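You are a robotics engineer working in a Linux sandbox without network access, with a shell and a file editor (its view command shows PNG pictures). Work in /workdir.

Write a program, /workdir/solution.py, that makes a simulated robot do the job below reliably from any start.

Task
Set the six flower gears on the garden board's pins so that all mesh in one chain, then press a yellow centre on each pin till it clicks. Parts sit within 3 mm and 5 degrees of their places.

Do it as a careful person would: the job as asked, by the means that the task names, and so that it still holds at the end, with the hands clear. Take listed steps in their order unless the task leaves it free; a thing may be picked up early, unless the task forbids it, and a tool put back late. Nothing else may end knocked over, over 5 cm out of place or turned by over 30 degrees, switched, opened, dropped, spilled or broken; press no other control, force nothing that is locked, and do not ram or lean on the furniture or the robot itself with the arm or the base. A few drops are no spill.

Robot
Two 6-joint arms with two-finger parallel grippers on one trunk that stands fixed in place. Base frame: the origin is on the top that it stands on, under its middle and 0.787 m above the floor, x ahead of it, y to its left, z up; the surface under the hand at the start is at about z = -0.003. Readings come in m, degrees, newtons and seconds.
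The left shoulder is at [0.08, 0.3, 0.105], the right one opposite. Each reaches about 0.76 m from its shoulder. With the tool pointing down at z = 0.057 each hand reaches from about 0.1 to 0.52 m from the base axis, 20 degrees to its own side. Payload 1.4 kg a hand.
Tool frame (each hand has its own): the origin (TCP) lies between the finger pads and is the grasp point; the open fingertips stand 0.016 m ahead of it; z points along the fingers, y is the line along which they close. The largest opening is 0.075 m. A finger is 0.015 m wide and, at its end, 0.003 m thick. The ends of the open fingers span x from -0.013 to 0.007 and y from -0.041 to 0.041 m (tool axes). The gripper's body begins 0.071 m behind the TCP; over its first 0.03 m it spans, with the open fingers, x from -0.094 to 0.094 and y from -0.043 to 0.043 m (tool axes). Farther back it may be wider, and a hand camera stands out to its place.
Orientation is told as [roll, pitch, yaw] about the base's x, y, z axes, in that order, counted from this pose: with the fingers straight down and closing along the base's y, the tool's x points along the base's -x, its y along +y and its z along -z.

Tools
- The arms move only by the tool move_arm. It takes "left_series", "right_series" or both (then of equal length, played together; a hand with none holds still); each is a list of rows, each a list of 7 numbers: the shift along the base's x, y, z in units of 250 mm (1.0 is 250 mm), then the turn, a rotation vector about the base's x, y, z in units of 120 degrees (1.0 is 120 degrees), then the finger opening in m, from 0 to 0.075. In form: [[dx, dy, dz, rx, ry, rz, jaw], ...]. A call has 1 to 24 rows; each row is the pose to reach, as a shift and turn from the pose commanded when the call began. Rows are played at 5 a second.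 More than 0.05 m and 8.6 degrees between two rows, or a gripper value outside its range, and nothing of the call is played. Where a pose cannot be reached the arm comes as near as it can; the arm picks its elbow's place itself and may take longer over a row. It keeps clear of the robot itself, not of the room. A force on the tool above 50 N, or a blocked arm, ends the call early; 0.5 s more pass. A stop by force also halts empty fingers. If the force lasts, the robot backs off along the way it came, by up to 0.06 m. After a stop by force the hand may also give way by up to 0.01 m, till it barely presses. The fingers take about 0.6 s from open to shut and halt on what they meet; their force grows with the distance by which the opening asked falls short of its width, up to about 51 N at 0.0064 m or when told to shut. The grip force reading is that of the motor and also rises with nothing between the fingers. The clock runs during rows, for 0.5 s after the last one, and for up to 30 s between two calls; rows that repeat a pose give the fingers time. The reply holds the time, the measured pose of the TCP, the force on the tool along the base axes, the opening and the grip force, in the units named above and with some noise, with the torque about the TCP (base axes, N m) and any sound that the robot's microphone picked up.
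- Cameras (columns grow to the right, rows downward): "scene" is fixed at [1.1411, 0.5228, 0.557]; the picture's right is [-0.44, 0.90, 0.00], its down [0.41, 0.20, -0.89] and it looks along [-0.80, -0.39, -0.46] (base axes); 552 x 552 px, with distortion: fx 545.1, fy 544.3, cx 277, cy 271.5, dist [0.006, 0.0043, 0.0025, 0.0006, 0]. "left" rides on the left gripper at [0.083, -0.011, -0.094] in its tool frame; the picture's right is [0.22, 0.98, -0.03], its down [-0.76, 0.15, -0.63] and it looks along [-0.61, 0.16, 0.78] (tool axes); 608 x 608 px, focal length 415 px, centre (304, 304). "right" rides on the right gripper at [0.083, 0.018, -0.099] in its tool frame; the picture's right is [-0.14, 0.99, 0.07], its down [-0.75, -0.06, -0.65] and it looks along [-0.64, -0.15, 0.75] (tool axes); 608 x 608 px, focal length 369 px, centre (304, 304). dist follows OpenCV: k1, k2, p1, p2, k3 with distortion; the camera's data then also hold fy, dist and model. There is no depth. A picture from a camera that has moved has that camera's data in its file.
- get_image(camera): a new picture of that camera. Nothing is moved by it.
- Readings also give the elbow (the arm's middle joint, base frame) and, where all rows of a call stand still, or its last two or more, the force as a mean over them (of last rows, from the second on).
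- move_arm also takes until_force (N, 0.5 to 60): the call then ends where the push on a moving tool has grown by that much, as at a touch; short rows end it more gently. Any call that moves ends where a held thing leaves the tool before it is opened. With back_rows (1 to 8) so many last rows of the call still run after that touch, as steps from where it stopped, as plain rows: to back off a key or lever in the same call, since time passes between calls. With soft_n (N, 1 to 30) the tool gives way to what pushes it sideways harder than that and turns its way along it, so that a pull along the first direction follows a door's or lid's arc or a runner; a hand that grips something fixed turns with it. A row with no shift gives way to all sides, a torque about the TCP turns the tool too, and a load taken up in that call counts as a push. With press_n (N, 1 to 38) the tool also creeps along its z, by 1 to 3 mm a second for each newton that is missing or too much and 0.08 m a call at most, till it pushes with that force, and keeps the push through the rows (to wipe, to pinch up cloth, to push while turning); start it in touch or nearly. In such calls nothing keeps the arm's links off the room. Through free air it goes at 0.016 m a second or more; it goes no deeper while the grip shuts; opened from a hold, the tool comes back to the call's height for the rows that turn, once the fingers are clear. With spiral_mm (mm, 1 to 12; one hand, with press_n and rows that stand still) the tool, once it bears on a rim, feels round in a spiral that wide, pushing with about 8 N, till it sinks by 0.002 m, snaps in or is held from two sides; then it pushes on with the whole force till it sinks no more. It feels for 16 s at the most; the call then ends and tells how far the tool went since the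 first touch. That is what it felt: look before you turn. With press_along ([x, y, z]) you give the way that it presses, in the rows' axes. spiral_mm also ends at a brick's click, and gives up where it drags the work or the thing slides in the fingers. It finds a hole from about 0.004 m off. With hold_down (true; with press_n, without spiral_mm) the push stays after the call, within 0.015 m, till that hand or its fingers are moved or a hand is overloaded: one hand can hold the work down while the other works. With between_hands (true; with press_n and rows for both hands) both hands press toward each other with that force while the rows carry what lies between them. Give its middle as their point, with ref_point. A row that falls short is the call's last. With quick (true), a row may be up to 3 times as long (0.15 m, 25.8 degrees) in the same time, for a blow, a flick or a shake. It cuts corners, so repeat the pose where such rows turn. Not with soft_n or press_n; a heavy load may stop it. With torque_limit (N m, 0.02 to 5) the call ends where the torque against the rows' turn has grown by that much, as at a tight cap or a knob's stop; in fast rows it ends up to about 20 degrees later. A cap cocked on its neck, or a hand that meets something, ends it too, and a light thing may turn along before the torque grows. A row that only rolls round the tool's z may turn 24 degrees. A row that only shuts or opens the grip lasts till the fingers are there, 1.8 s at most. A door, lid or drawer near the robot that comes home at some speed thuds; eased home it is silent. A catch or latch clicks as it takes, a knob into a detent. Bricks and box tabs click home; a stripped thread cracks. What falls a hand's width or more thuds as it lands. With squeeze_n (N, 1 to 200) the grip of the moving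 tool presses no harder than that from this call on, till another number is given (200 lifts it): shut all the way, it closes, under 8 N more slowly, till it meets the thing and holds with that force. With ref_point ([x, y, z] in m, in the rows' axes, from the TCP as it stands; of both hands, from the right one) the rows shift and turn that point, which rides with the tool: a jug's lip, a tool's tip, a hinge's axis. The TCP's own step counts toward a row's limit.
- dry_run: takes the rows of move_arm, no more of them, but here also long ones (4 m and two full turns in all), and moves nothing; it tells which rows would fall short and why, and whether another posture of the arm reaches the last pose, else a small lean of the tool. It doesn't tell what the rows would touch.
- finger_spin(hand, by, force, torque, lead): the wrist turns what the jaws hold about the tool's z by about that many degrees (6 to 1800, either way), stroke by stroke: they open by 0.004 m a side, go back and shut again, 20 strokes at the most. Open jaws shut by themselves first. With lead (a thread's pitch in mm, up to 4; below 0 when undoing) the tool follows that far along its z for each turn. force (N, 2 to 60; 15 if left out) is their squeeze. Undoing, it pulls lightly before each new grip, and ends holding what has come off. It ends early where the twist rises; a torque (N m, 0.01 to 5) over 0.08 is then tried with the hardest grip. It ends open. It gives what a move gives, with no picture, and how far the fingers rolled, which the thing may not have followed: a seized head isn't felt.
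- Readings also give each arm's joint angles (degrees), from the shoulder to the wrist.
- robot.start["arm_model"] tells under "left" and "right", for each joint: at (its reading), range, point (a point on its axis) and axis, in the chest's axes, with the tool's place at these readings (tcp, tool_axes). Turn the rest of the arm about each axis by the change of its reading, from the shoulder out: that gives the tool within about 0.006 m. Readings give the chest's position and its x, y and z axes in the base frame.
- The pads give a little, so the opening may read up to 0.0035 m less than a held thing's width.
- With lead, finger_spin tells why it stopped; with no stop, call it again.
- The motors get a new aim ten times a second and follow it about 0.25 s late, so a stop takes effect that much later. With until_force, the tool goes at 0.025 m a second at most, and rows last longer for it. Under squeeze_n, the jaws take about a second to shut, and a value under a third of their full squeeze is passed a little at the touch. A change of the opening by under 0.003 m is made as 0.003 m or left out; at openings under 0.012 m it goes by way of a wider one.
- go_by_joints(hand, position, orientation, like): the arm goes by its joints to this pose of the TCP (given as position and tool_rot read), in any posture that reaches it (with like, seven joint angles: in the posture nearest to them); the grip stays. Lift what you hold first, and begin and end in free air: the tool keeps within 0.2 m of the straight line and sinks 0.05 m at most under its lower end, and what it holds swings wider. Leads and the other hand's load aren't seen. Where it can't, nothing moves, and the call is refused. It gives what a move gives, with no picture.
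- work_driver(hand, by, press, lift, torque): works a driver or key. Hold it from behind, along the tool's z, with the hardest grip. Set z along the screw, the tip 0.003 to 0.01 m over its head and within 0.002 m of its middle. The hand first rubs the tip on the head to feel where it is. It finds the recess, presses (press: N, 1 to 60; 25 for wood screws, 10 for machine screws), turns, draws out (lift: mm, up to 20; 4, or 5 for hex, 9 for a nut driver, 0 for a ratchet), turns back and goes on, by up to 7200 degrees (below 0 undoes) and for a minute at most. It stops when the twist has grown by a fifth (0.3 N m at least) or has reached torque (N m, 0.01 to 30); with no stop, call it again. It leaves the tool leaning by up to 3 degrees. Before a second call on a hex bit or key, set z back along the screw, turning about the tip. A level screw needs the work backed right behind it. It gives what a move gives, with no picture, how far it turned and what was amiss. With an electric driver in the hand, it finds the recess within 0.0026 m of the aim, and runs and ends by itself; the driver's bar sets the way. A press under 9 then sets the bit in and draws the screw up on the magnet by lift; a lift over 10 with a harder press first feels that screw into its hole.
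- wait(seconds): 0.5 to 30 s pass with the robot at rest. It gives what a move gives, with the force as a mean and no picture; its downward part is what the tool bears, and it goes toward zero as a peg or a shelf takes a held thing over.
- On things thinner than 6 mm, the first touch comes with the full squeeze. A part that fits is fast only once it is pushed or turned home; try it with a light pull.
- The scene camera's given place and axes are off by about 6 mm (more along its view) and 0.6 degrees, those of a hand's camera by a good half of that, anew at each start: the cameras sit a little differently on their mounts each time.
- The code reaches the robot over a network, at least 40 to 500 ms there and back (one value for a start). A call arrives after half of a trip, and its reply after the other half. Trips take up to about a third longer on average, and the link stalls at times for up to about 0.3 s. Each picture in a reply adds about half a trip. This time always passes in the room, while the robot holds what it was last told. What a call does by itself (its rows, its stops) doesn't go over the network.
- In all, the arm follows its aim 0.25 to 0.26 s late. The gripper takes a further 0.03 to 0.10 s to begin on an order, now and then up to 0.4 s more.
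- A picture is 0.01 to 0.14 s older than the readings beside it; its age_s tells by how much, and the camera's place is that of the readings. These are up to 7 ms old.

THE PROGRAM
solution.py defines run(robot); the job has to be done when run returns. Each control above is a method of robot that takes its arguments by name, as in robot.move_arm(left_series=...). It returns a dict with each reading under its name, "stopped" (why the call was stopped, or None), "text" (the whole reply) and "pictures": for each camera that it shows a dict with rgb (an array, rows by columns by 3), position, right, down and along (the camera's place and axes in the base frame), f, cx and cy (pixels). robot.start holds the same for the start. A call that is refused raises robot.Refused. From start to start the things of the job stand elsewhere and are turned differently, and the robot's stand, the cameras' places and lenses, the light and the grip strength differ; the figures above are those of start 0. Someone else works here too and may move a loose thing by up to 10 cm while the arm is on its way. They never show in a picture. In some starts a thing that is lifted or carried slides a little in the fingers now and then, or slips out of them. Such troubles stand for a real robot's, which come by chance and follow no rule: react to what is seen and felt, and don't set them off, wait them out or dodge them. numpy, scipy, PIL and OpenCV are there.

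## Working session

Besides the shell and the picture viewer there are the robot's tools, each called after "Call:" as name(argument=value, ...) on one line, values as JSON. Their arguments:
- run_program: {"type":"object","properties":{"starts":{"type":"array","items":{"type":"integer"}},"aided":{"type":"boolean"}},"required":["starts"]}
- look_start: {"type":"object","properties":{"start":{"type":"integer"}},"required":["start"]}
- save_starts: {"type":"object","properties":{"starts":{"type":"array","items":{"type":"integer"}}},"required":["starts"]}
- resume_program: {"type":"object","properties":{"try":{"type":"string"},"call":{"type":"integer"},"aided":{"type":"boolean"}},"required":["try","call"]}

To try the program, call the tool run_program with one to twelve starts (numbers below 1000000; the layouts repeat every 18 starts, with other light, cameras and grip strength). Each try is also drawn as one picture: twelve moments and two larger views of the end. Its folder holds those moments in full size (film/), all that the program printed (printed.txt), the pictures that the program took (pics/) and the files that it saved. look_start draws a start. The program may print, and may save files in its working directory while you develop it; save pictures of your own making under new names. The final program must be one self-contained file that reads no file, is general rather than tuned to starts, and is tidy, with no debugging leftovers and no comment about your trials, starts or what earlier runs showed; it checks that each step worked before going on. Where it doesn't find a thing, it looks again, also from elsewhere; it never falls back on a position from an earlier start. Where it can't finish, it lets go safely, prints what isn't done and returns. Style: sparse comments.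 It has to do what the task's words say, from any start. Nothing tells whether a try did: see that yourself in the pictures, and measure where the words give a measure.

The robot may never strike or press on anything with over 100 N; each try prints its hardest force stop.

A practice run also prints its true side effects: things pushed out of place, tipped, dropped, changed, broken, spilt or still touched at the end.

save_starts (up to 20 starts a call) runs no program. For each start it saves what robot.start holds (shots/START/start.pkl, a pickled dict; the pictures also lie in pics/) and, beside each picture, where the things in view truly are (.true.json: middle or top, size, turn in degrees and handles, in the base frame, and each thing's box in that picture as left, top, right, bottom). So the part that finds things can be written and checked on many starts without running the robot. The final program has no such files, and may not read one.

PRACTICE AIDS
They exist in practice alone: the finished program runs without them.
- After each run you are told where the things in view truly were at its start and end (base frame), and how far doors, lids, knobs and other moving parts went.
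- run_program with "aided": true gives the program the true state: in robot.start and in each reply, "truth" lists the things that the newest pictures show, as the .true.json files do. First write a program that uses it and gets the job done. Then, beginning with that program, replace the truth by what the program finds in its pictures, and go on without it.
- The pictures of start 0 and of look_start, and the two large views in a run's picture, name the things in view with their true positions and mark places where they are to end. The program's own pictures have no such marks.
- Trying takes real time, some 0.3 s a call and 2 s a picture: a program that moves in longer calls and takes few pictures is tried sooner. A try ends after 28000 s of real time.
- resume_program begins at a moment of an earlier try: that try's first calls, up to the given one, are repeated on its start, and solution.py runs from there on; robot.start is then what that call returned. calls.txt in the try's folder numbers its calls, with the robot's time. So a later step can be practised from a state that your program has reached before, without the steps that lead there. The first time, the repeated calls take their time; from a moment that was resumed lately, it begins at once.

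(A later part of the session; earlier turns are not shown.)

```bash
cd /workdir && wc -l src/*.py && cat src/job.py
```

```text
   233 src/arm.py
   347 src/board.py
     2 src/drops.py
   497 src/job.py
   196 src/kin.py
    51 src/log.py
     2 src/low.py
   310 src/parts.py
    46 src/probe1.py
    51 src/probe2.py
    24 src/probe3.py
    13 src/probe4.py
    16 src/probe5.py
    25 src/probe6.py
    38 src/probe_base.py
   400 src/room.py
     7 src/thumb.py
   143 src/view.py
  2401 total


# ---------------------------------------------------------------- the job

PAD, FINGERTIPS = np.array([-1.5, 0, 11]) * MM, np.array([[-7, 0, 16.5], [5.3, 0, 16.1]]) * MM
OVER_PINS = 14 * MM
GRIP_PRESSES, DOME_PRESSES = (10, 18, 26, 34), (10, 18, 24, 30, 37)
ATTEMPTS = 12
# From this lean of the tool on, its camera sees a held part too nearly edge-on to line it up well with a pin.
STEEP = 40


def hold_on(part, yaw, lean):
    """The tool's pose on a part, in the part's frame."""
    axes = tool_axes(yaw, lean)
    return frame(axes, flat3(-axes @ PAD, part.grip_floor + part.tip_gap - (FINGERTIPS @ axes[2]).min()))


def astride(cap, lean):
    """The tool's pose with its fingertips on a centre's dome, in the centre's frame."""
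    axes = tool_axes(0, lean)
    return frame(axes, UP * (cap.tall - MM) - axes @ (FINGERTIPS[1] if lean > 10 else FINGERTIPS.mean(0)))


def before(arm, pose, distance):
    """Where the tool waits to go to pose: back along the fingers or, near the arm's foot, over it."""
    back = pose @ frame(None, -UP * distance)
    return raised(pose, distance) if arm.posture(back) is None else back


def persist(step, attempts, tidy=lambda: None):
    for _ in range(attempts):
        try:
            step()
            return True
        except (Trouble, ValueError, cv2.error) as trouble:
            print(f"Setback: {trouble}.")
            dbg('TROUBLE', trouble if isinstance(trouble, Trouble) else traceback.format_exc())
        with suppress(Trouble):
            tidy()
    return False


class Job:
    def __init__(self, robot):
        self.arms = [Arm(robot, "left"), Arm(robot, "right")]
        self.room = Room(self.arms)
        self.gears, self.caps = {}, {}
        self.load = None

    # planning

    def target(self, item, pin):
        """The poses in which item may sit at that pin, and what the hand must keep clear of there."""
        part, board, step, phase = item.part, self.room.board, 15.0, 0.0
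        if isinstance(part, Gear) and pin > 0:
            neighbour, line, step = self.gears[pin - 1], bearing(board.pins[pin] - board.pins[pin - 1]), part.step / RAD
            phase = line + 180 + step * (0.5 - (bearing(neighbour.seat[:, 0]) - line) * RAD / neighbour.part.step)
        gear = self.gears.get(pin)
        solids = self.room.solids([item, gear]) + (part_solids(gear.part, board.pose @ gear.seat)[::2] if gear else [])
        poses = [board.pose @ frame(spin(phase + a), board.pins[pin] + UP * part.seat_height)
                 for a in np.arange(0, 359, step)]
        return Record(poses=poses, solids=solids, final=True, tip=0)

    def detours(self, item, pin):
        """Targets on the way to the pin: they tip a fallen centre up, or bring a part to a handier place."""
        part, solids = item.part, self.room.solids([item])
        end = item.pose[:3, 3] if part.turn else apply(self.room.board.pose, self.room.board.pins[pin])
        foot = min((arm.chain.foot for arm in self.arms), key=lambda foot: length(foot - end))
        spots = sorted(self.room.free_spots(item),
                       key=lambda s: abs(length(s - foot) - 0.27) + 2 * (s[2] - self.room.table))
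        for tip, spot in product((RIGHTING[part.turn], 0) if part.turn else (0,), spots):
            if (length(spot - foot) < 0.42) if tip else (length(spot - item.pose[:3, 3]) > 0.02 or part.lying):
                yaws = (-90, 90, -70, 70, -110, 110) if part.turn else range(0, 360, 30)
                tipped = part.resting(part.turn - tip) @ inv(part.body) if tip else frame()
                poses = [frame(spin(bearing(spot - foot) + yaw), spot) @ tipped for yaw in yaws]
                yield Record(poses=poses, solids=solids, final=False, tip=tip)

    def spare_room(self, arm, pose, hold, part, solids, margin):
        """The arm's clearance with that hold on a part at pose; minus one where it can't reach it and lift it."""
        goal = pose @ hold
        outward = 3.5 * MM * margin * unit(goal[:3, 3] - arm.chain.foot)
        q = arm.posture(frame(None, UP * self.lift(pose) + outward) @ goal, margin=margin)
        q = None if q is None else arm.posture(goal, q, margin)
        return -1 if q is None else clearance(arm.balls(q, gripper_balls(part.opening, arm.mount)), solids)

    def best_end(self, arm, part, hold, target, margin):
        """The cost and the pose of the best way to set a part, held so, on target."""
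        def aside(pose):
            goal = pose @ hold
            return abs(wrap(bearing(goal[:, 1]) - 90 - bearing(goal[:3, 3] - arm.chain.foot)))

        # An upside-down centre can be tipped either way about the line along which the fingers close.
        facings = [frame(spin(side - bearing(hold[:, 1]))) for side in (90, -90)] if part.turn == 180 else [frame()]
        best = math.inf, None
        for pose in sorted((pose @ facing for pose in target.poses for facing in facings), key=aside):
            if aside(pose) < 115 and 0.2 * aside(pose) < best[0]:
                spare = self.spare_room(arm, pose, hold, part, target.solids, margin)
                if spare > (0.7 * margin if target.final else -1) * MM:
                    cost = 0.2 * aside(pose) + 3 * max(8 - spare / MM, 0)
                    if target.final and isinstance(part, Cap):
                        cost -= 5 * min(arm.room_at_foot(arm.pressing(pose @ hold, 34)) + FOOT_SLACK, 0) / MM
                    best = min(best, (cost, pose), key=lambda option: option[0])
        return best

    def holds(self, item, margin):
        """The ways in which a hand can pick item up, cheapest first."""
        part, found = item.part, []
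        solids = self.room.solids([item]) + part_solids(part, item.pose)[2:]
        for arm, lean in product(self.arms, range(-40 if part.turn else 0, 50, 5)):
            way, own = item.pose[:3, 3] - arm.chain.foot, bearing(item.pose[:, 0])
            yaws = [line + turn for line in [own] * part.lying + item.walls for turn in (0, 180)]
            for yaw in yaws + list(bearing(way) + np.arange(-90, 91, 15)) if length(way) < 0.72 else ():
                hold, askew = hold_on(part, yaw - own, lean), part.lying and abs(wrap(yaw - own, 180)) > 1
                spare = self.spare_room(arm, item.pose, hold, part, solids, margin)
                if spare > (margin - 2) * MM:
                    cost = abs(lean) + 0.15 * abs(wrap(yaw - bearing(way))) + 20 * length(way)
                    cost += 3 * max(8 - spare / MM, 0) + item.hindrance(yaw, lean) + 30 * askew
                    cost += part.crank * max(abs(wrap(yaw - own)) - 140, 0) * (0.1 + lean / 50)
                    found.append(Record(arm=arm, hold=hold, yaw=yaw, lean=lean, askew=askew, cost=cost))
                    dbg.note(Record(log=vars(found[-1])), text=(arm.side, lean, round(wrap(yaw - bearing(way))), round(spare / MM)))
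        return sorted(found, key=lambda h: h.cost)

    def plan(self, item, targets, margin):
        """The hold that best serves both to pick item up and to set it on the first possible target, or None."""
        holds = self.holds(item, margin)
        bearable = math.inf if item.put_down else 35 + min((item.hindrance(h.yaw, h.lean) for h in holds), default=0)
        exact = [h for h in holds if not h.askew and item.hindrance(h.yaw, h.lean) <= bearable]
        for target in targets:
            best, lowest = None, math.inf
            for h in exact if target.final or target.tip else holds:
                if h.cost < lowest:
                    cost, end = self.best_end(h.arm, item.part, h.hold, target, margin)
                    if h.cost + cost < lowest and h.arm.posture(before(h.arm, item.pose @ h.hold, 50 * MM)) is not None:
                        best, lowest = Record(**vars(h), item=item, end=end, final=target.final), h.cost + cost
            if best:
                dbg('plan', item.part.name, item.part.turn, best.text, round(lowest), margin, '' if target.final else ('DETOUR', target.tip, best.end[:3, 3].round(3).tolist()))
                return best
        return None

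    def best_plan(self, kind, pin):
        items = self.choices(kind, pin)
        for direct, margin, item in product((True, False), (2, 0), items):
            if not (direct and item.part.turn):
                plan = self.plan(item, [self.target(item, pin)] if direct else self.detours(item, pin), margin)
                if plan and direct and plan.lean >= STEEP and not item.put_down:
                    plan = self.plan(item, self.detours(item, pin), margin) or plan
                if plan:
                    return plan
        items[0].lose(items[0].pose[:3, 3])
        raise Trouble(f"no hand can bring the {kind.name} to its pin")

    def lift(self, pose):
        """How far a part at pose has to go straight up."""
        board = self.room.board
        over_pins = board.pose[2, 3] + board.pin_height + OVER_PINS - pose[2, 3]
        return over_pins if board.beyond(pose[:3, 3]) < 0 else 25 * MM

    def choices(self, kind, pin):
        """The loose items of that kind, led by the one that leaves the handiest ones for the later pins."""
        loose = [item for item in self.room.items if item.kind is kind and item.seat is None]
        lost = [item for item in loose if item.pose is None]
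        unsought = [item for item in lost if not item.sought]
        if unsought or lost == loose:
            self.room.seek(unsought or lost)
        open_pins = [pin] + [p for p in self.gears if p != pin and p not in self.caps]
        pins = apply(self.room.board.pose, self.room.board.pins[open_pins])

        def strain(order):
            return sum(min(length(item.pose[:3, 3] - arm.chain.foot) ** 4 + length(place - arm.chain.foot) ** 4
                           for arm in self.arms) for item, place in zip(order, pins))

        found = [item for item in loose if item.pose is not None]
        on_pin = [item for item in found if length(item.pose[:2, 3] - pins[0, :2]) < CAP_RADIUS]
        return on_pin or min(permutations(found), key=strain)

    # looking

    def see_item(self, arm, item, reaches):
        part, whole = item.part, arm.look()
        view = self.room.singled_out(whole, item)
        for reach in reaches:
            loose = reach > 0.01
            guess = Guess(view, item.pose, (reach, reach, 5 * MM), part.rocking if loose else 0.03)
            match = part.locate(view, guess, loose)
            dbg('see', view.number, match and (match.part.turn, round(match.quality, 2), ((match.pose - item.pose)[:3, 3] / MM).round(1).tolist(), round((match.pose[2, 3] - self.room.table) / MM, 1), round(slant(match.pose), 1), part.walls(whole, match.pose)))
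            if match and match.quality > part.fair - 0.1 * (reach < 0.02) and match.seen > 0.35:
                height, give = item.pose[2, 3], 3 * MM if part.turn else 15 * MM
                pose = view.between(match.pose, max(height - give, self.room.table - 3 * MM), height + give)
                item.pose = pose if isinstance(part, Gear) and slant(pose) > 3 else levelled(pose, part.height / 2)
                item.part, item.walls = match.part, match.part.walls(whole, pose) if loose else item.walls
                dbg.note(view, part=item.part.name, in_camera=inv(view.pose) @ match.pose)
                return
        self.room.mirages.append(item.pose)
        item.lose(item.pose[:3, 3])
        raise Trouble(f"the {part.name} isn't where it was")

    def see_grip(self, arm, view):
        """Updates how the held part lies in the fingers, where it shows well enough."""
        part, tool = arm.held, arm.pose()
        if not arm.grips(part):
            raise Trouble(f"the {part.name} isn't held any more")
        pose = tool @ arm.grip
        view, best = self.room.screened(view, pose), Record(quality=0, pose=pose)
        across = unit(np.cross(tool[:3, 1], (pose - view.pose)[:3, 3]))
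        axes = np.c_[across, tool[:3, 1], np.cross(across, tool[:3, 1])]
        # A centre's outline between the fingers tells neither its distance nor its tilt.
        free = 1 if isinstance(part, Gear) else 0.02
        near = (3, 0.5, 2 * free), (0.02, 0.04, 0.02), 0.45
        far = (12, 0.5, 6 * free), (0.05, 0.3 * free, 0.05), 0.55
        for reach, tilt, enough in (near, far):
            guess = Guess(view, pose, np.array(reach) * MM, free * np.array(tilt), axes)
            match = part.locate(view, guess, reach[2] > 2)
            dbg('grip', view.number, match and (round(match.quality, 2), ((inv(tool) @ match.pose - arm.grip)[:3, 3] / MM).round(1).tolist(), round((inv(tool) @ match.pose)[1, 3] / MM, 2), round(slant(inv(tool @ arm.grip) @ match.pose), 1)), arm.width / MM)
            if match and match.quality > max(enough, best.quality + 0.05):
                best = match
            if best.quality > 0.65:
                break
        dbg.note(view, part=arm.held.name, in_camera=inv(view.pose) @ best.pose)
        arm.grip = inv(tool) @ best.pose

    def see_on_pin(self, view, gear):
        """The pose of a seated gear as this view has it, or None."""
        pose = self.room.board.pose @ gear.seat
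        match = gear.part.locate(self.room.screened(view, pose), Guess(view, pose, (8 * MM, 8 * MM, 3 * MM), 0.03))
        return match.pose if match and match.quality > 0.45 else None

    def see_board(self, arm, view):
        """The board's pose as this view has it."""
        board, view = self.room.board, copy(view)
        guess = inv(board.pose) @ view.pose
        view.hide(arm.held_hulls())
        nearest = sorted(self.gears.values(), key=lambda gear: length((board.pose @ gear.seat - arm.pose())[:2, 3]))[:2]
        gears = [(gear, pose) for gear in nearest for pose in [self.see_on_pin(view, gear)] if pose is not None]
        view.hide([apply(inv(guess) @ i.seat, h) for i in self.room.items if i.seat is not None
                   for h in i.part.hulls()])
        hints = [(gear.seat[:3, 3], (inv(view.pose) @ pose)[:3, 3]) for gear, pose in gears]
        sight = board.locate(view, guess, hints=hints)
        seen, support = view.pose @ inv(sight.camera), len(sight.seen) + (np.bincount(sight.edges[1]) > 12).sum()
        dbg('board', len(sight.seen), len(sight.uv), (board_doubt(sight)[:3] / MM).round(2).tolist(), ((guess - sight.camera)[:3, 3] / MM).round(1).tolist(), round(slant(seen), 1), [(((inv(seen @ g.seat) @ p)[:3, 3] / MM).round(1).tolist(), round(bearing((inv(seen @ g.seat) @ p)[:, 0]), 1)) for g, p in gears])
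        for gear, pose in gears:
            off = inv(seen @ gear.seat) @ pose
            if length(off[:3, 3]) < 3 * MM:
                gear.seat, support = gear.seat @ frame(spin(bearing(off[:, 0]))), support + 3
        as_expected = length((guess - sight.camera)[:3, 3]) < 9 * MM and slant(seen) < 2
        board.lost = support < max(2 if as_expected else 5, 0.5 * len(sight.uv))
        if board.lost:
            raise Trouble("the board isn't where it was")
        dbg.note(view, camera=sight.camera)
        board.place(sight)
        return seen

    def see_way(self, arm, seat):
        """The tool's pose that puts the held part in seat, and the part's present pose as from that seat."""
        view = arm.look()
        self.see_grip(arm, view)
        dbg.note(view, seat=seat)
        place = self.see_board(arm, view) @ seat
        off = inv(place) @ arm.pose() @ arm.grip
        dbg('OFF', (off[:3, 3] / MM).round(1).tolist(), round(bearing(off[:, 0]), 1), round(slant(off), 1), arm.load[:3].tolist())
        return place @ inv(arm.grip), off

    def see_seated(self, arm, item):
        place, off = self.room.board.pose @ item.seat, None
        for roll in (None, 0, 80, -80):
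            view = arm.look() if roll is None else self.room.peer(arm, place[:3, 3], roll, 0.22)
            if view:
                place, pose = self.see_board(arm, view) @ item.seat, self.see_on_pin(view, item)
                off = None if pose is None else inv(place) @ pose
                dbg.note(view, seat=item.seat, part=item.part.name, in_camera=None if pose is None else inv(view.pose) @ pose, released=True)
                dbg('SEATED', view.number, off is not None and ((off[:3, 3] / MM).round(1).tolist(), round(bearing(off[:, 0]), 1), round(slant(off), 1)))
            if off is not None:
                break
        if off is None or length(off[:2, 3]) > 4 * MM or off[2, 3] > 3 * MM or slant(off) > 4:
            item.lose(place[:3, 3])
            raise Trouble(f"the {item.part.name} doesn't sit on its pin")
        item.seat = item.seat @ frame(spin(bearing(off[:, 0])))

    # handling

    def approach(self, kind, pin):
        """Chooses an item for the pin and brings a hand before it; gives the plan."""
        for look in range(5):
            plan = self.best_plan(kind, pin)
            arm, item, was = plan.arm, plan.item, copy(plan.item)
            arm.jaw = kind.opening
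            self.room.go(arm, arm.reach(before(arm, item.pose @ plan.hold, 50 * MM)))
            self.see_item(arm, item, (16 * MM, 45 * MM))
            change = inv(was.pose) @ item.pose
            if item.part is was.part and length(change[:2, 3]) < 12 * MM and length(rotvec(change[:3, :3])) < 15 * RAD:
                item.walls += [old for old in was.walls
                               if look and all(abs(wrap(old - new)) > 45 for new in item.walls)]
                if item.hindrance(plan.yaw, plan.lean) < was.hindrance(plan.yaw, plan.lean) + 20 or look > 2:
                    return plan
        raise Trouble(f"the {kind.name} doesn't lie still")

    def pick(self, plan):
        arm, item, part = plan.arm, plan.item, plan.item.part
        arm.settle(before(arm, item.pose @ plan.hold, 22 * MM))
        self.see_item(arm, item, (5 * MM,))
        goal, idle = item.pose @ plan.hold, arm.push
        arm.glide(goal)
        for _ in range(2):
            if (arm.pose() - goal)[2, 3] > 1.5 * MM and arm.push < idle + 7:
                dbg('down', ((arm.pose() - goal)[:3, 3] / MM).round(1).tolist())
                arm.play([arm.aim + 0.65 * (arm.reach(goal) - arm.q)])
        short = (arm.pose() - goal)[2, 3]
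        if short > (4 + len(item.failed_yaws)) * MM:
            item.failed_yaws.append(plan.yaw)
            raise Trouble(f"something beside the {part.name} is in the fingers' way")
        if arm.push > idle + 2.5:
            arm.play([arm.q])
        arm.set_jaw(0)
        dbg('width', arm.width / MM, part.grip_width / MM, ((arm.pose() - goal)[:3, 3] / MM).round(1).tolist())
        if not arm.grips(part):
            item.failed_yaws.append(plan.yaw)
            raise Trouble(f"the {part.name} wasn't gripped")
        self.load = Record(arm=arm, item=item, home=item.pose, tries=0)
        if isinstance(part, Gear) and slant(item.pose) < 1 and self.room.board.beyond(item.pose[:3, 3]) > 0:
            self.room.vacated.append(item.pose[:3, 3])
        arm.held, arm.grip, item.pose = part, inv(arm.pose()) @ item.pose, None
        arm.grip[1, 3] = 0
        self.hoist(arm, raised(goal, self.lift(self.load.home)))
        self.see_grip(arm, arm.look())

    def lower(self, arm, seat):
        """Carries the held part over its pin, lines it up and lowers it into seat."""
        board, part = self.room.board, arm.held
        rise = board.pin_height - seat[2, 3]
        self.room.go(arm, arm.reach(raised(board.pose @ seat @ inv(arm.grip), rise + OVER_PINS)))
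        goal, off = self.see_way(arm, seat)
        for _ in range(5):
            arm.settle(raised(goal, rise + 5 * MM))
            goal, off = self.see_way(arm, seat)
            if length(off[:2, 3]) < 1.5 * MM and abs(bearing(off[:, 0])) < 5:
                break
        arm.clicked = False
        entered = raised(goal, rise - 13 * MM)
        arm.glide(entered, 4 * MM)
        goal, off = self.see_way(arm, seat)
        if off[2, 3] > rise - 4 * MM:
            arm.play([arm.reach(frame(None, way * r * MM) @ entered) + arm.trim
                      for r in (3, 5, 7, 0) for way in circle(6)])
            goal, off = self.see_way(arm, seat)
        if off[2, 3] > rise - 4 * MM or length(off[:2, 3]) > 6.5 * MM:
            raise Trouble(f"the {part.name} missed its pin")
        for twist in (0, 0.25, 0.5) if isinstance(part, Gear) else ():
            for turn in dict.fromkeys((twist, -twist, 0)):
                turned = goal @ arm.grip @ frame(rot(UP * turn * part.step)) @ inv(arm.grip)
                arm.glide(raised(turned, -(5 + 8 * twist) * MM), 4 * MM)
            goal, off = self.see_way(arm, seat)
            if off[2, 3] < 2.5 * MM:
                break
        if isinstance(part, Gear) and off[2, 3] > 5 * MM:
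            raise Trouble(f"the {part.name} doesn't go down its pin")
        return frame(goal[:3, :3], flat3(arm.pose()[:3, 3], goal[2, 3]))

    def click(self, arm, place, forces):
        for force in forces:
            if not arm.clicked and (place - arm.pose())[2, 3] < 14 * MM:
                arm.press(place, force)
                dbg('press', force, arm.reply.get('heard'), arm.load[:3].tolist(), ((arm.pose() - place)[:3, 3] / MM).round(1).tolist(), arm.width / MM)
        slid = 0 if arm.clicked else max((place - arm.pose())[2, 3] - 6 * MM, 0)
        arm.press(raised(place, -slid), 1)

    def press_dome(self, arm, item, pin):
        """Presses a centre that stands loose on its pin with the fingertips; leaning ones would slide off it."""
        cap, board, target = item.part, self.room.board, self.target(item, pin)
        options = [(*self.best_end(arm, cap, astride(cap, lean), target, 0), lean) for lean in (0, 5, 10, 15)]
        _, end, lean = min(options, key=lambda option: option[0] + 3 * option[2])
        if end is None:
            raise Trouble(f"the {arm.side} hand can't reach the top of the {cap.name}")
        touch = inv(board.pose) @ end @ astride(cap, lean)
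        self.room.go(arm, arm.reach(raised(board.pose @ touch, 20 * MM)))
        arm.set_jaw(cap.radius)
        for look in range(5):
            place = self.see_board(arm, arm.look()) @ touch
            dbg('DOME', lean, ((arm.pose() - place)[:3, 3] / MM).round(1).tolist())
            if look and length((arm.pose() - place)[:2, 3]) < 1.5 * MM:
                break
            arm.settle(raised(place, 5 * MM))
        arm.glide(raised(place, -3 * MM), 4 * MM)
        self.click(arm, place, DOME_PRESSES)
        arm.glide(raised(place, 20 * MM))

    def release(self, arm):
        arm.set_jaw(arm.held.opening)
        arm.held = self.load = None

    def hoist(self, arm, goal):
        arm.glide(goal)
        if arm.held and (goal - arm.pose())[2, 3] > 18 * MM:
            item = self.load.item
            item.lose((arm.pose() @ arm.grip)[:3, 3])
            self.release(arm)
            raise Trouble(f"the {item.part.name} is stuck")

    def withdraw(self, arm):
        """Lifts the hand, and what it holds, straight up and clear of the pins."""
        lowest = arm.pose() @ (arm.grip if arm.held else frame(None, FINGERTIPS[0]))
        if lowest[2, 3] < 0.09 and self.lift(lowest) > 0:
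            self.hoist(arm, raised(arm.pose(), self.lift(lowest)))

    def set_down(self, pose):
        arm, item = self.load.arm, self.load.item
        goal = pose @ inv(arm.grip)
        self.room.go(arm, arm.reach(raised(goal, self.lift(pose))))
        arm.glide(raised(goal, -3 * MM), 4 * MM)
        self.release(arm)
        item.lose(pose[:3, 3], put_down=True)
        self.withdraw(arm)

    def put_aside(self, pin):
        """Sets the held part down at a handy place or else where it lay."""
        arm, item = self.load.arm, copy(self.load.item)
        item.pose = self.load.home
        ends = (self.best_end(arm, item.part, inv(arm.grip), target, 0)[1]
                for target in self.detours(item, pin) if not target.tip)
        self.set_down(next((end for end in ends if end is not None), item.pose))

    def recover(self):
        for arm in self.arms:
            if arm.held:
                arm.set_jaw(0)
                if not arm.grips(arm.held):
                    print(f"The {arm.held.name} has slipped out of the fingers.")
                    self.load.item.lose(flat3(arm.pose()[:3, 3], self.room.table))
                    self.release(arm)
            elif arm.jaw == 0:
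                arm.set_jaw(max(arm.width, 0.02) + 12 * MM)
            self.withdraw(arm)

    def mount(self, part, pin):
        room, done = self.room, self.gears if isinstance(part, Gear) else self.caps
        if room.board.lost:
            room.seek_board()
        for _ in range(0 if self.load else 4):
            plan = self.approach(part, pin)
            self.pick(plan)
            if plan.final:
                break
            self.set_down(plan.end)
        if not self.load:
            raise Trouble(f"the {part.name} still doesn't lie ready for its pin")
        arm, item = self.load.arm, self.load.item
        end = self.best_end(arm, part, inv(arm.grip), self.target(item, pin), -2)[1]
        self.load.tries += 1
        if end is None or item.part.turn or self.load.tries > 2:
            self.put_aside(pin)
            raise Trouble(f"the {part.name} needs another grip")
        seat = inv(room.board.pose) @ end
        place = self.lower(arm, seat)
        self.click(arm, place, GRIP_PRESSES if isinstance(part, Cap) else ())
        self.release(arm)
        item.seat = seat
        try:
            self.withdraw(arm)
            if isinstance(part, Gear):
                self.see_seated(arm, item)
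            elif not arm.clicked:
                self.press_dome(arm, item, pin)
        except Trouble:
            dbg('SWALLOWED', traceback.format_exc()[-120:])
            if item.seat is None:
                raise
        if isinstance(part, Cap) and not arm.clicked:
            item.seat, item.pose, item.walls = None, room.board.pose @ seat, []
            raise Trouble(f"the {part.name} didn't click")
        dbg.done(item)
        done[pin] = item

    def work(self):
        room = self.room
        if not persist(room.survey, 3):
            return
        if all(persist(lambda: self.mount(gear, pin), ATTEMPTS, self.recover) for pin, gear in enumerate(room.gears)):
            for pin in 2 * list(self.gears):
                if pin not in self.caps:
                    persist(lambda: self.mount(room.cap, pin), ATTEMPTS // 2, self.recover)

    def finish(self):
        if self.load and not persist(lambda: self.set_down(self.load.home), 1):
            self.release(self.load.arm)
        for arm in self.arms:
            persist(lambda: self.room.park(arm), 2, self.recover)
        for name, done in (("gears", self.gears), ("centres", self.caps)):
            if len(done) < len(GEARS):
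                print(f"Not done: {len(GEARS) - len(done)} of the {name} are not on their pins.")


def run(robot):
    job = Job(robot)
    dbg.job = job
    try:
        job.work()
    finally:
        job.finish()
```

```bash
cd /workdir && cat src/room.py
```

```text
# ---------------------------------------------------------------- what is on the table

SWIVEL = np.eye(6)[0]
NEAR_SWEEP, FAR_SWEEP = np.array([0, -18, 94, 83, 58, 110.0]), np.array([0, 15, 55, 80, 120, -105.0])
SWEEP = [NEAR_SWEEP + SWIVEL * a for a in range(-100, 39, 23)] + [FAR_SWEEP + SWIVEL * a for a in range(55, -26, -20)]
PARKED = np.array([-25, -8, 80, 80, 90, 0.0])
MAST = solid((0.02, 0), 1.0, 0.05)
RIM_HEIGHT = 11 * MM


def table_grid(step):
    return np.stack(np.meshgrid(np.arange(-0.05, 0.85, step), np.arange(-0.85, 0.85, step)), -1)


def mosaic(views, images, grid, z):
    """The mean of images over the views, laid on the level z."""
    total, weight = 0, 0.3
    for view, image in zip(views, images):
        uv = view.project(flat3(grid, z))
        seen = view.sees(uv)[..., None]
        total, weight = total + sample(image, uv).reshape(grid.shape[:2] + (-1,)) * seen, weight + seen
    return (total / weight).astype(np.float32)


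def blobs(image, radius):
    """How far each place stands out from its surroundings, along the line where it does so least."""
    smooth, ways = blur(image, radius / 3), np.round(circle(8)[:4, :2] * 1.6 * radius).astype(int)
    return smooth - np.max([np.roll(smooth, way, (0, 1)) + np.roll(smooth, -way, (0, 1)) for way in ways], axis=0) / 2


def tall_things(views, table):
    """Heights over a grid of what stands up: places that, seen from any side, hide the table behind them."""
    grid = table_grid(0.008)

    def shades():
        return (np.log(blur(view.smooth, 2) + 25) for view in views)

    def layer(images, z):
        spots = [view.project(flat3(grid, z)) for view in views]
        return (np.array([sample(image, uv) for image, uv in zip(images, spots)]),
                np.array([view.sees(uv) for view, uv in zip(views, spots)]))

    def middle(colours, seen):
        ranked = np.sort(np.where(seen[..., None], colours, 9), axis=0)
        return np.take_along_axis(ranked, (seen.sum(0) // 2)[None, ..., None], 0)[0]

    def differs(change):
        return length(change - 0.7 * change.mean(-1, keepdims=True))

    colours, seen = layer(shades(), table)
    gains = np.zeros((len(views), 1, 1, 3), np.float32)
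    for _ in range(4):
        ground = middle(colours - gains, seen)
        gains[:, 0, 0] = [np.median((c - ground)[s], axis=0) if s.any() else np.zeros(3) for c, s in zip(colours, seen)]
    odd = []
    for view, shade, gain in zip(views, shades(), gains):
        pixels = np.stack(np.meshgrid(*map(np.arange, view.size)), -1)
        cells = (view.on_plane(pixels, table)[..., :2] - grid[0, 0]) / 0.008
        odd.append(np.clip(differs(shade - gain - sample(ground, cells)) / 0.1 - 1, 0, 1))
    levels, evidence = np.arange(0.04, 0.24, 0.012), []
    for level in levels:
        values, seen = layer(odd, table + level)
        evidence.append(blur((values * seen).sum(0) / (seen.sum(0) + 1), 0.8) - 0.42)
    standing = np.cumsum(evidence, axis=0)
    heights = levels[(standing >= 0.9 * standing.max(0)).argmax(0)]
    return grid, heights * (standing[:5].max(0) > 0.3) * (standing.max(0) > 0.6)


def count_near(pose, others, distance):
    return sum(length((pose - other)[:2, 3]) < distance for other in others)


def part_solids(part, pose):
    hulls = [apply(pose, hull) for hull in part.hulls()]
    return [solid(h.mean(0), h[:, 2].max(), length((h - h.mean(0))[:, :2]).max()) for h in hulls]


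class Item:
    """A gear or centre: pose is where it lies, if that is known; seat is its pose on the board once it is on a pin."""

    def __init__(self, part):
        self.kind, self.part, self.pose, self.seat = part, part, None, None
        self.last_place, self.walls, self.failed_yaws = None, [], []
        self.missed = self.put_down = self.sought = False

    def lose(self, place, put_down=False):
        self.pose, self.seat, self.last_place, self.failed_yaws = None, None, place, []
        self.put_down, self.sought = put_down, False

    def hindrance(self, yaw, lean):
        """A cost for gripping across a rim, in a way that has failed, or with the camera too low to see the item."""
        across = sum(np.clip(3 * abs(wrap(yaw - wall, 180)) - 15, 0, 70) for wall in self.walls)
        failed = sum(max(70 - 2 * abs(wrap(yaw - bad, 180)), 0) for bad in self.failed_yaws)
        behind_rim = any(abs(wrap(wall - yaw)) > 120 for wall in self.walls)
        return across + failed + 4 * max(lean - (10 if self.missed else 25 if behind_rim else 90), 0)


class Room:
    def __init__(self, arms):
        self.arms, self.board, self.sights = arms, None, []
        self.table, self.items, self.mirages, self.vacated = 0.0, [], [], []
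        self.clutter, self.lowest_look = [], 0.25

    def placed(self, without=()):
        """The items whose places are known, with their poses."""
        poses = [(item, item.pose if item.seat is None else self.board.pose @ item.seat) for item in self.items]
        return [(item, pose) for item, pose in poses if pose is not None and item not in without]

    def solids(self, without=()):
        board, found = self.board, [MAST, solid((0, 0), self.table - 0.003, 2)] + self.clutter
        if board:
            found.append(solid(board.pose[:, 3], board.pose[2, 3], 0.004, board.half, bearing(board.pose[:, 0])))
            found += [solid(p, p[2] + board.pin_height, PIN_RADIUS) for p in apply(board.pose, board.pins)]
        return found + [s for item, pose in self.placed(without) for s in part_solids(item.part, pose)]

    def ground(self, place):
        """The point under place where a part would lie: on a seated gear, the board, the table or a tray."""
        discs = [pose[2, 3] + DISC for item, pose in self.placed() if item.seat is not None
                 and isinstance(item.part, Gear) and length(place[:2] - pose[:2, 3]) < item.part.radius]
        level = self.board.pose[2, 3] if self.board.beyond(place) < 0 else self.table + 0.003
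        return flat3(place, max(discs, default=level))

    def free_spots(self, item):
        """Level places where item can be put down: where gears lay, and on the board."""
        board, solids = self.board, self.solids([item])
        spots = self.vacated + list(apply(board.pose, box(*[np.linspace(-h, h, 7) for h in board.half - 0.02], (0,))))
        ring = np.c_[np.vstack([circle(24) * r for r in np.linspace(0, item.part.radius + 0.01, 7)]), np.zeros(7 * 24)]
        return [spot for spot in spots if clearance(ring + [*spot + UP * 4 * MM, 0], solids) > 0]

    def singled_out(self, view, item):
        """The view without the other items of that kind, and without the rims that may stand before item."""
        view, place = copy(view), flat3(item.pose[:3, 3], self.table)
        rim = box((item.part.radius, 0.04), (-0.03, 0.03), (0, RIM_HEIGHT))
        hulls = [apply(pose, hull) for other, pose in self.placed([item]) if other.kind is item.kind
                 for hull in other.part.hulls()]
        hulls += [apply(frame(spin(wall), place), rim) for wall in item.walls
                  if abs(wrap(wall - bearing(view.pose[:3, 3] - place))) < 75]
        view.hide([apply(inv(view.pose), hull) for hull in hulls])
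        return view

    def screened(self, view, pose):
        """The view without the pins, hubs and centres that stand between the camera and a part at pose."""
        board, view = self.board, copy(view)
        hulls = [apply(board.pose, cylinder(PIN_RADIUS, HUB_TOP, board.pin_height) + pin) for pin in board.pins]
        hulls += [apply(place, hull) for item, place in self.placed() if length((place - pose)[:3, 3]) > 12 * MM
                  for hull in item.part.hulls()[isinstance(item.part, Gear):]]
        view.hide([apply(inv(view.pose), hull) for hull in hulls if hull[:, 2].max() > pose[2, 3] + 12 * MM
                   and length(hull.mean(0) - view.pose[:3, 3]) < length((pose - view.pose)[:3, 3])])
        return view

    def handiest(self, place=None):
        """The arms, led by the one nearest to place or, with no place, the one that is out at work."""
        if place is None:
            return sorted(self.arms, key=lambda arm: -length(arm.q - PARKED))
        return sorted(self.arms, key=lambda arm: length(place - arm.chain.foot))

    def park(self, arm):
        if np.abs(arm.q - PARKED).max() > 5:
            arm.travel(PARKED, self.solids())

    def go(self, arm, posture, without=()):
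        for other in self.arms:
            if other is not arm:
                self.park(other)
        arm.travel(posture, self.solids(without))

    def sweep(self, arm):
        """Views of all the table on the arm's side; each sweep takes them from other places than the one before."""
        views, shift = [], (0, 9, -7)[arm.sweeps % 3]
        arm.sweeps += 1
        for posture in SWEEP + shift * SWIVEL:
            if arm.route(posture, self.solids()):
                self.go(arm, posture)
                views.append(arm.look())
        return views

    def peer(self, arm, target, roll, nearest):
        """A view of target, from no nearer than nearest, with the wrist rolled; None if there is no place for it."""
        gripper, solids, yaw = arm.gripper(), self.solids(), bearing(target - arm.chain.foot)
        for farther, aside, lean, sideways in product((0, 0.05, 0.1, 0.16, 0.24), (0, 0.25, -0.25),
                                                      range(0, 41, 10), (0.2, 0)):
            axes = tool_axes(yaw, lean) @ rot([sideways * roll * RAD, 0, 0]) @ spin(roll)
            sight = unit(np.array([aside, -0.3, 1])) * (nearest + farther)
            goal = frame(axes, target - axes @ apply(arm.mount, sight))
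            if goal[2, 3] > self.lowest_look and (goal @ arm.mount)[2, 3] - target[2] > 0.5 * length(sight):
                q = arm.posture(goal)
                if q is not None and clearance(arm.balls(q, gripper), solids) > 0.03 and arm.route(q, solids):
                    self.go(arm, q)
                    return arm.look()
        return None

    def spot_board(self, views):
        """The board's rough place: where most of the table is green."""
        grid = table_grid(0.01)
        green = blur(mosaic(views, (looks_green(v).astype(np.float32) for v in views), grid, BOARD_HEIGHT), 6)
        if green.max() < 0.15:
            raise Trouble("the garden board isn't in view")
        return flat3(grid.reshape(-1, 2)[green.argmax()], BOARD_HEIGHT)

    def map_board(self, views, spot):
        """Starts the map from the fullest view of the board and adds the others."""
        rectangles = sorted(((*print_rectangle(v, spot), v) for v in views), key=lambda r: -r[0])
        rectangles = [r for r in rectangles if r[0] > 0.15 * rectangles[0][0]]
        if not rectangles:
            raise Trouble("the garden board isn't in view")
        full = [r for r in rectangles if r[0] > 0.9 * rectangles[0][0]]
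        _, pose, scale, first = min(full, key=lambda r: length(r[3].pose[:3, 3] - spot))
        board = self.board = Board(pose, scale)
        sight = board.locate(first, board.locate(first, inv(pose) @ first.pose, 0.02, 5).camera, 0.015, 4)
        board.absorb(sight)
        self.sights, waiting = [sight], [r[3] for r in rectangles if r[3] is not first]
        for shift, turn in ((0.03, 5), (0.01, 2)):
            waiting = [view for view in waiting if not self.add_sight(view, shift, turn)]
            board.adjust(self.sights, 2)
            self.calibrate()

    def add_sight(self, view, shift, turn):
        board = self.board
        view.update()
        sight = board.recognise(view, board.pose, shift, turn)
        if not sight:
            return False
        board.absorb(sight)
        self.sights.append(sight)
        if len(self.sights) in (2, 4, 7):
            board.adjust(self.sights, 1)
        return True

    def calibrate(self):
        """Fits the arms' errors and the board's size so that all sights agree on one level board."""
        count = len(Chain.ERROR_SPREAD)
        spread = np.r_[Chain.ERROR_SPREAD, Chain.ERROR_SPREAD, 0.01, 0.1]
        doubt = np.array([np.hypot(board_doubt(s), np.r_[[0.4 * MM + 0.001 * length(s.camera[:3, 3])] * 3, [0.002] * 3])
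                          for s in self.sights])

        def residuals(y):
            x, poses = y * spread, []
            for s in self.sights:
                arm, seen = s.view.arm, inv(s.camera)
                error = x[self.arms.index(arm) * count:][:count]
                seen[:3, 3] *= 1 + x[-1]
                T = arm.chain.true_pose(s.view.q, error) @ arm.mount @ seen
                poses.append(np.r_[T[:3, 3] - UP * (0.02 + x[-2]), T[2, :2], bearing(T[:3, 0]) * RAD])
            poses = np.array(poses)
            # Only changes from sight to sight count sideways, so a board that was moved makes one outlier.
            slides = wrap(np.diff(poses, axis=0), 2 * math.pi) / np.hypot(doubt[1:], doubt[:-1])
            # In its first posture a tool lies within a few millimetres of where it is read.
            firsts = [(arm.chain.true_pose(arm.first, x[k * count:][:count]) - arm.chain.forward(arm.first)[0])[:3, 3]
                      for k, arm in enumerate(self.arms)]
            data = np.r_[(poses / doubt)[:, 2:5].ravel(), slides[:, [0, 1, 5]].ravel()]
            return data, np.r_[y, np.ravel(firsts) / 0.004]

        y = np.r_[self.arms[0].error, self.arms[1].error, 0, 0] / spread
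        y, _ = fit(lambda y: (residuals(y)[0] / 6, y), y, 4, 1e-3)
        y, _ = fit(residuals, y, 6, 1e-3)
        dbg('calibrate', len(self.sights), residuals(y)[0].std())
        x = y * spread
        self.arms[0].error, self.arms[1].error = x[:count], x[count:2 * count]
        self.board.rescale(1 + x[-1])
        self.board.pose[2, 3] = 0.02 + x[-2]
        for s in self.sights:
            s.camera[:3, 3] *= 1 + x[-1]
            s.view.update()
        self.board.place(self.sights[-1])

    def find(self, views, part, hints):
        """The places where the views show such a part, best first; hints are where one was lost."""
        grid, found, single = table_grid(0.003), [], isinstance(part, Gear)
        colour = mosaic(views, (part.colour(view) for view in views), grid, self.table + 0.014)[..., 0]
        distance = np.min([length(grid - view.pose[:2, 3]) for view in views], axis=0)
        spots = maxima(blobs(colour, part.radius / 0.003) / (1 + (distance / 0.4) ** 4), 0.02, 7)
        for place in hints + [grid[row, col] for col, row in spots[:5 if single and not hints else 20]]:
            match = self.confirm(views, part, frame(None, self.ground(flat3(place))), 1 + bool(hints))
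            if match and all(length((match.pose - other.pose)[:2, 3]) > 1.5 * part.radius for other in found):
                found.append(match)
            if match and single and match.quality > 0.6:
                return [match]
        return sorted(found, key=lambda f: -f.quality)

    def confirm(self, views, part, guess, loose):
        def handicap(view):
            hidden = 1 - view.sees(view.project(apply(guess, circle(12) * (part.radius + 0.01)))).mean()
            way = view.pose[:3, 3] - guess[:3, 3]
            return way @ way / way[2] + hidden + (hidden > 0.5)

        fits = []
        for view in sorted((v for v in views if handicap(v) < 1.3), key=handicap)[:3]:
            match = part.locate(view, Guess(view, guess, (0.016, 0.016, 0.004), part.rocking), loose)
            fits.append(Record(**vars(match), view=view) if match else Record(quality=0))
            if len(fits) == 2 and max(f.quality for f in fits) < 0.4:
                break
        fits.sort(key=lambda f: -f.quality)
        quality = np.mean([f.quality for f in fits[:2]]) if fits else 0
        if quality < 0.3:
            return None
        part, view, top = fits[0].part, fits[0].view, self.board.pose[2, 3] + self.board.pin_height
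        pose = view.between(fits[0].pose, self.table, top)
        pose = view.between(pose, self.ground(pose[:3, 3])[2] - 3 * MM, top)
        return Record(part=part, pose=pose, quality=quality, walls=part.walls(view, pose))

    def renew(self, views):
        """Updates where the loose items lie."""
        def in_view(pose):
            return any(v.sees(v.project(pose[:3, 3]), 30) and length((v.pose - pose)[:3, 3]) < 0.45 for v in views)

        loose, views = [item for item in self.items if item.seat is None], [copy(view) for view in views]
        for view in views:
            view.hide([apply(inv(view.pose) @ pose, item.part.hulls()[-1]) for item, pose in self.placed(loose)])
        for part in dict.fromkeys(item.kind for item in loose):
            mine = [item for item in loose if item.kind is part]
            found = self.find(views, part, [i.last_place for i in mine if i.pose is None and i.last_place is not None])
            dbg('found', part.name, [(round(float(f.quality), 2), f.part.turn) for f in found[:8]])
            taken = [self.board.pose @ item.seat for item in self.items if item.seat is not None and item.kind is part]
            taken += [item.pose for item in loose
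                      if part is self.cap and item.kind is not part and item.pose is not None]
            options = [f for f in found if f.quality > part.fair + 0.05 * count_near(f.pose, self.mirages, 0.012)]
            options += [Record(**vars(i), quality=0.65 if in_view(i.pose) else 2) for i in mine if i.pose is not None]
            for item in mine:
                item.pose, item.last_place = None, item.last_place if item.pose is None else item.pose[:3, 3]
            for option in sorted(options, key=lambda o: -o.quality):
                if mine and not count_near(option.pose, taken, 1.5 * part.radius):
                    place = option.pose[:3, 3]
                    item = min(mine, key=lambda i: math.inf if i.last_place is None else length(i.last_place - place))
                    mine.remove(item)
                    item.part, item.pose, item.walls = option.part, option.pose, option.walls
                    item.missed = count_near(item.pose, self.mirages, 0.012) > 0
                    taken.append(item.pose)

    def seek(self, lost):
        """Looks for any of the lost items: round their last places, then all over the table."""
        views = []
        for item in lost:
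            item.sought = True
        for place in [item.last_place for item in lost if item.last_place is not None] + [None]:
            for arm in self.handiest(place):
                more = self.sweep(arm) if place is None else [self.peer(arm, place, roll, 0.28) for roll in (-80, 80)]
                if any(more):
                    views += filter(None, more)
                    self.renew(views)
                if any(item.pose is not None for item in lost):
                    return
        raise Trouble(f"the {lost[0].part.name} is nowhere to be seen")

    def seek_board(self):
        board = self.board
        for arm, roll in product(self.handiest(), (80, -80, 0, 50, -50)):
            view = self.peer(arm, board.pose[:3, 3], roll, 0.33)
            if view is None:
                continue
            view.hide(arm.held_hulls())
            area, pose, _ = print_rectangle(view, board.pose[:3, 3])
            if area:
                yaw = bearing(board.pose[:, 0])
                pose = frame(spin(yaw + wrap(bearing(pose[:, 0]) - yaw, 90)), pose[:3, 3])
                for guess in [board.pose] + [pose @ frame(spin(turn)) for turn in (0, 180, 90, -90)]:
                    sight = board.recognise(view, guess, 0.03, 5)
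                    if sight:
                        dbg('board found', view.number, len(sight.seen), len(sight.uv))
                        return board.place(sight)
                board.pose = pose
        raise Trouble("the garden board isn't in view")

    def survey(self):
        self.board = None
        for arm in self.arms:
            arm.play(arm.steps([arm.aim, arm.lifted(arm.q, 0.2, 1), arm.lifted(arm.q, 0.3, 1)], 0.035))
        views = self.sweep(self.arms[0]) + self.sweep(self.arms[1])
        spot = self.spot_board(views)
        views += filter(None, [self.peer(arm, spot, roll, 0.33)
                               for arm in self.arms[::-1] for roll in (-100, -65, 65, 100)])
        self.map_board(views, spot)
        board = self.board
        board.choose_pins(self.sights)
        self.table = board.pose[2, 3] - BOARD_HEIGHT * board.pin_height / PIN_HEIGHT
        for view in views:
            view.update()
        self.gears, self.cap = [Gear(colour, board.part_scale()) for colour in board.colours], Cap(board.part_scale())
        self.items = [Item(part) for part in self.gears + [self.cap] * len(board.pins)]
        self.renew(views)
        self.find_clutter(views)

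    def find_clutter(self, views):
        grid, heights = tall_things(views, self.table)
        cells = flat3(grid)
        known = self.board.beyond(cells) < 0.012
        for item in self.items:
            if item.pose is not None:
                known |= length(cells - flat3(item.pose[:3, 3])) < item.part.radius + 0.015
        for arm in self.arms:
            known |= length(cells - arm.chain.foot) < 0.09
        count, labels = cv2.connectedComponents(((heights > 0) & ~known).astype(np.uint8))
        self.clutter, self.lowest_look = [], 0.1
        for cell in (labels == k for k in range(1, count)):
            centre, size, angle = cv2.minAreaRect(grid[cell].astype(np.float32))
            if cell.sum() >= 4:
                self.clutter.append(solid(centre, self.table + np.percentile(heights[cell], 70), 0.006,
                                          np.array(size) / 2, angle))
        dbg('clutter', np.round(self.clutter, 2)[:, [0, 1, 2, 4, 5]].tolist() if self.clutter else '')
```

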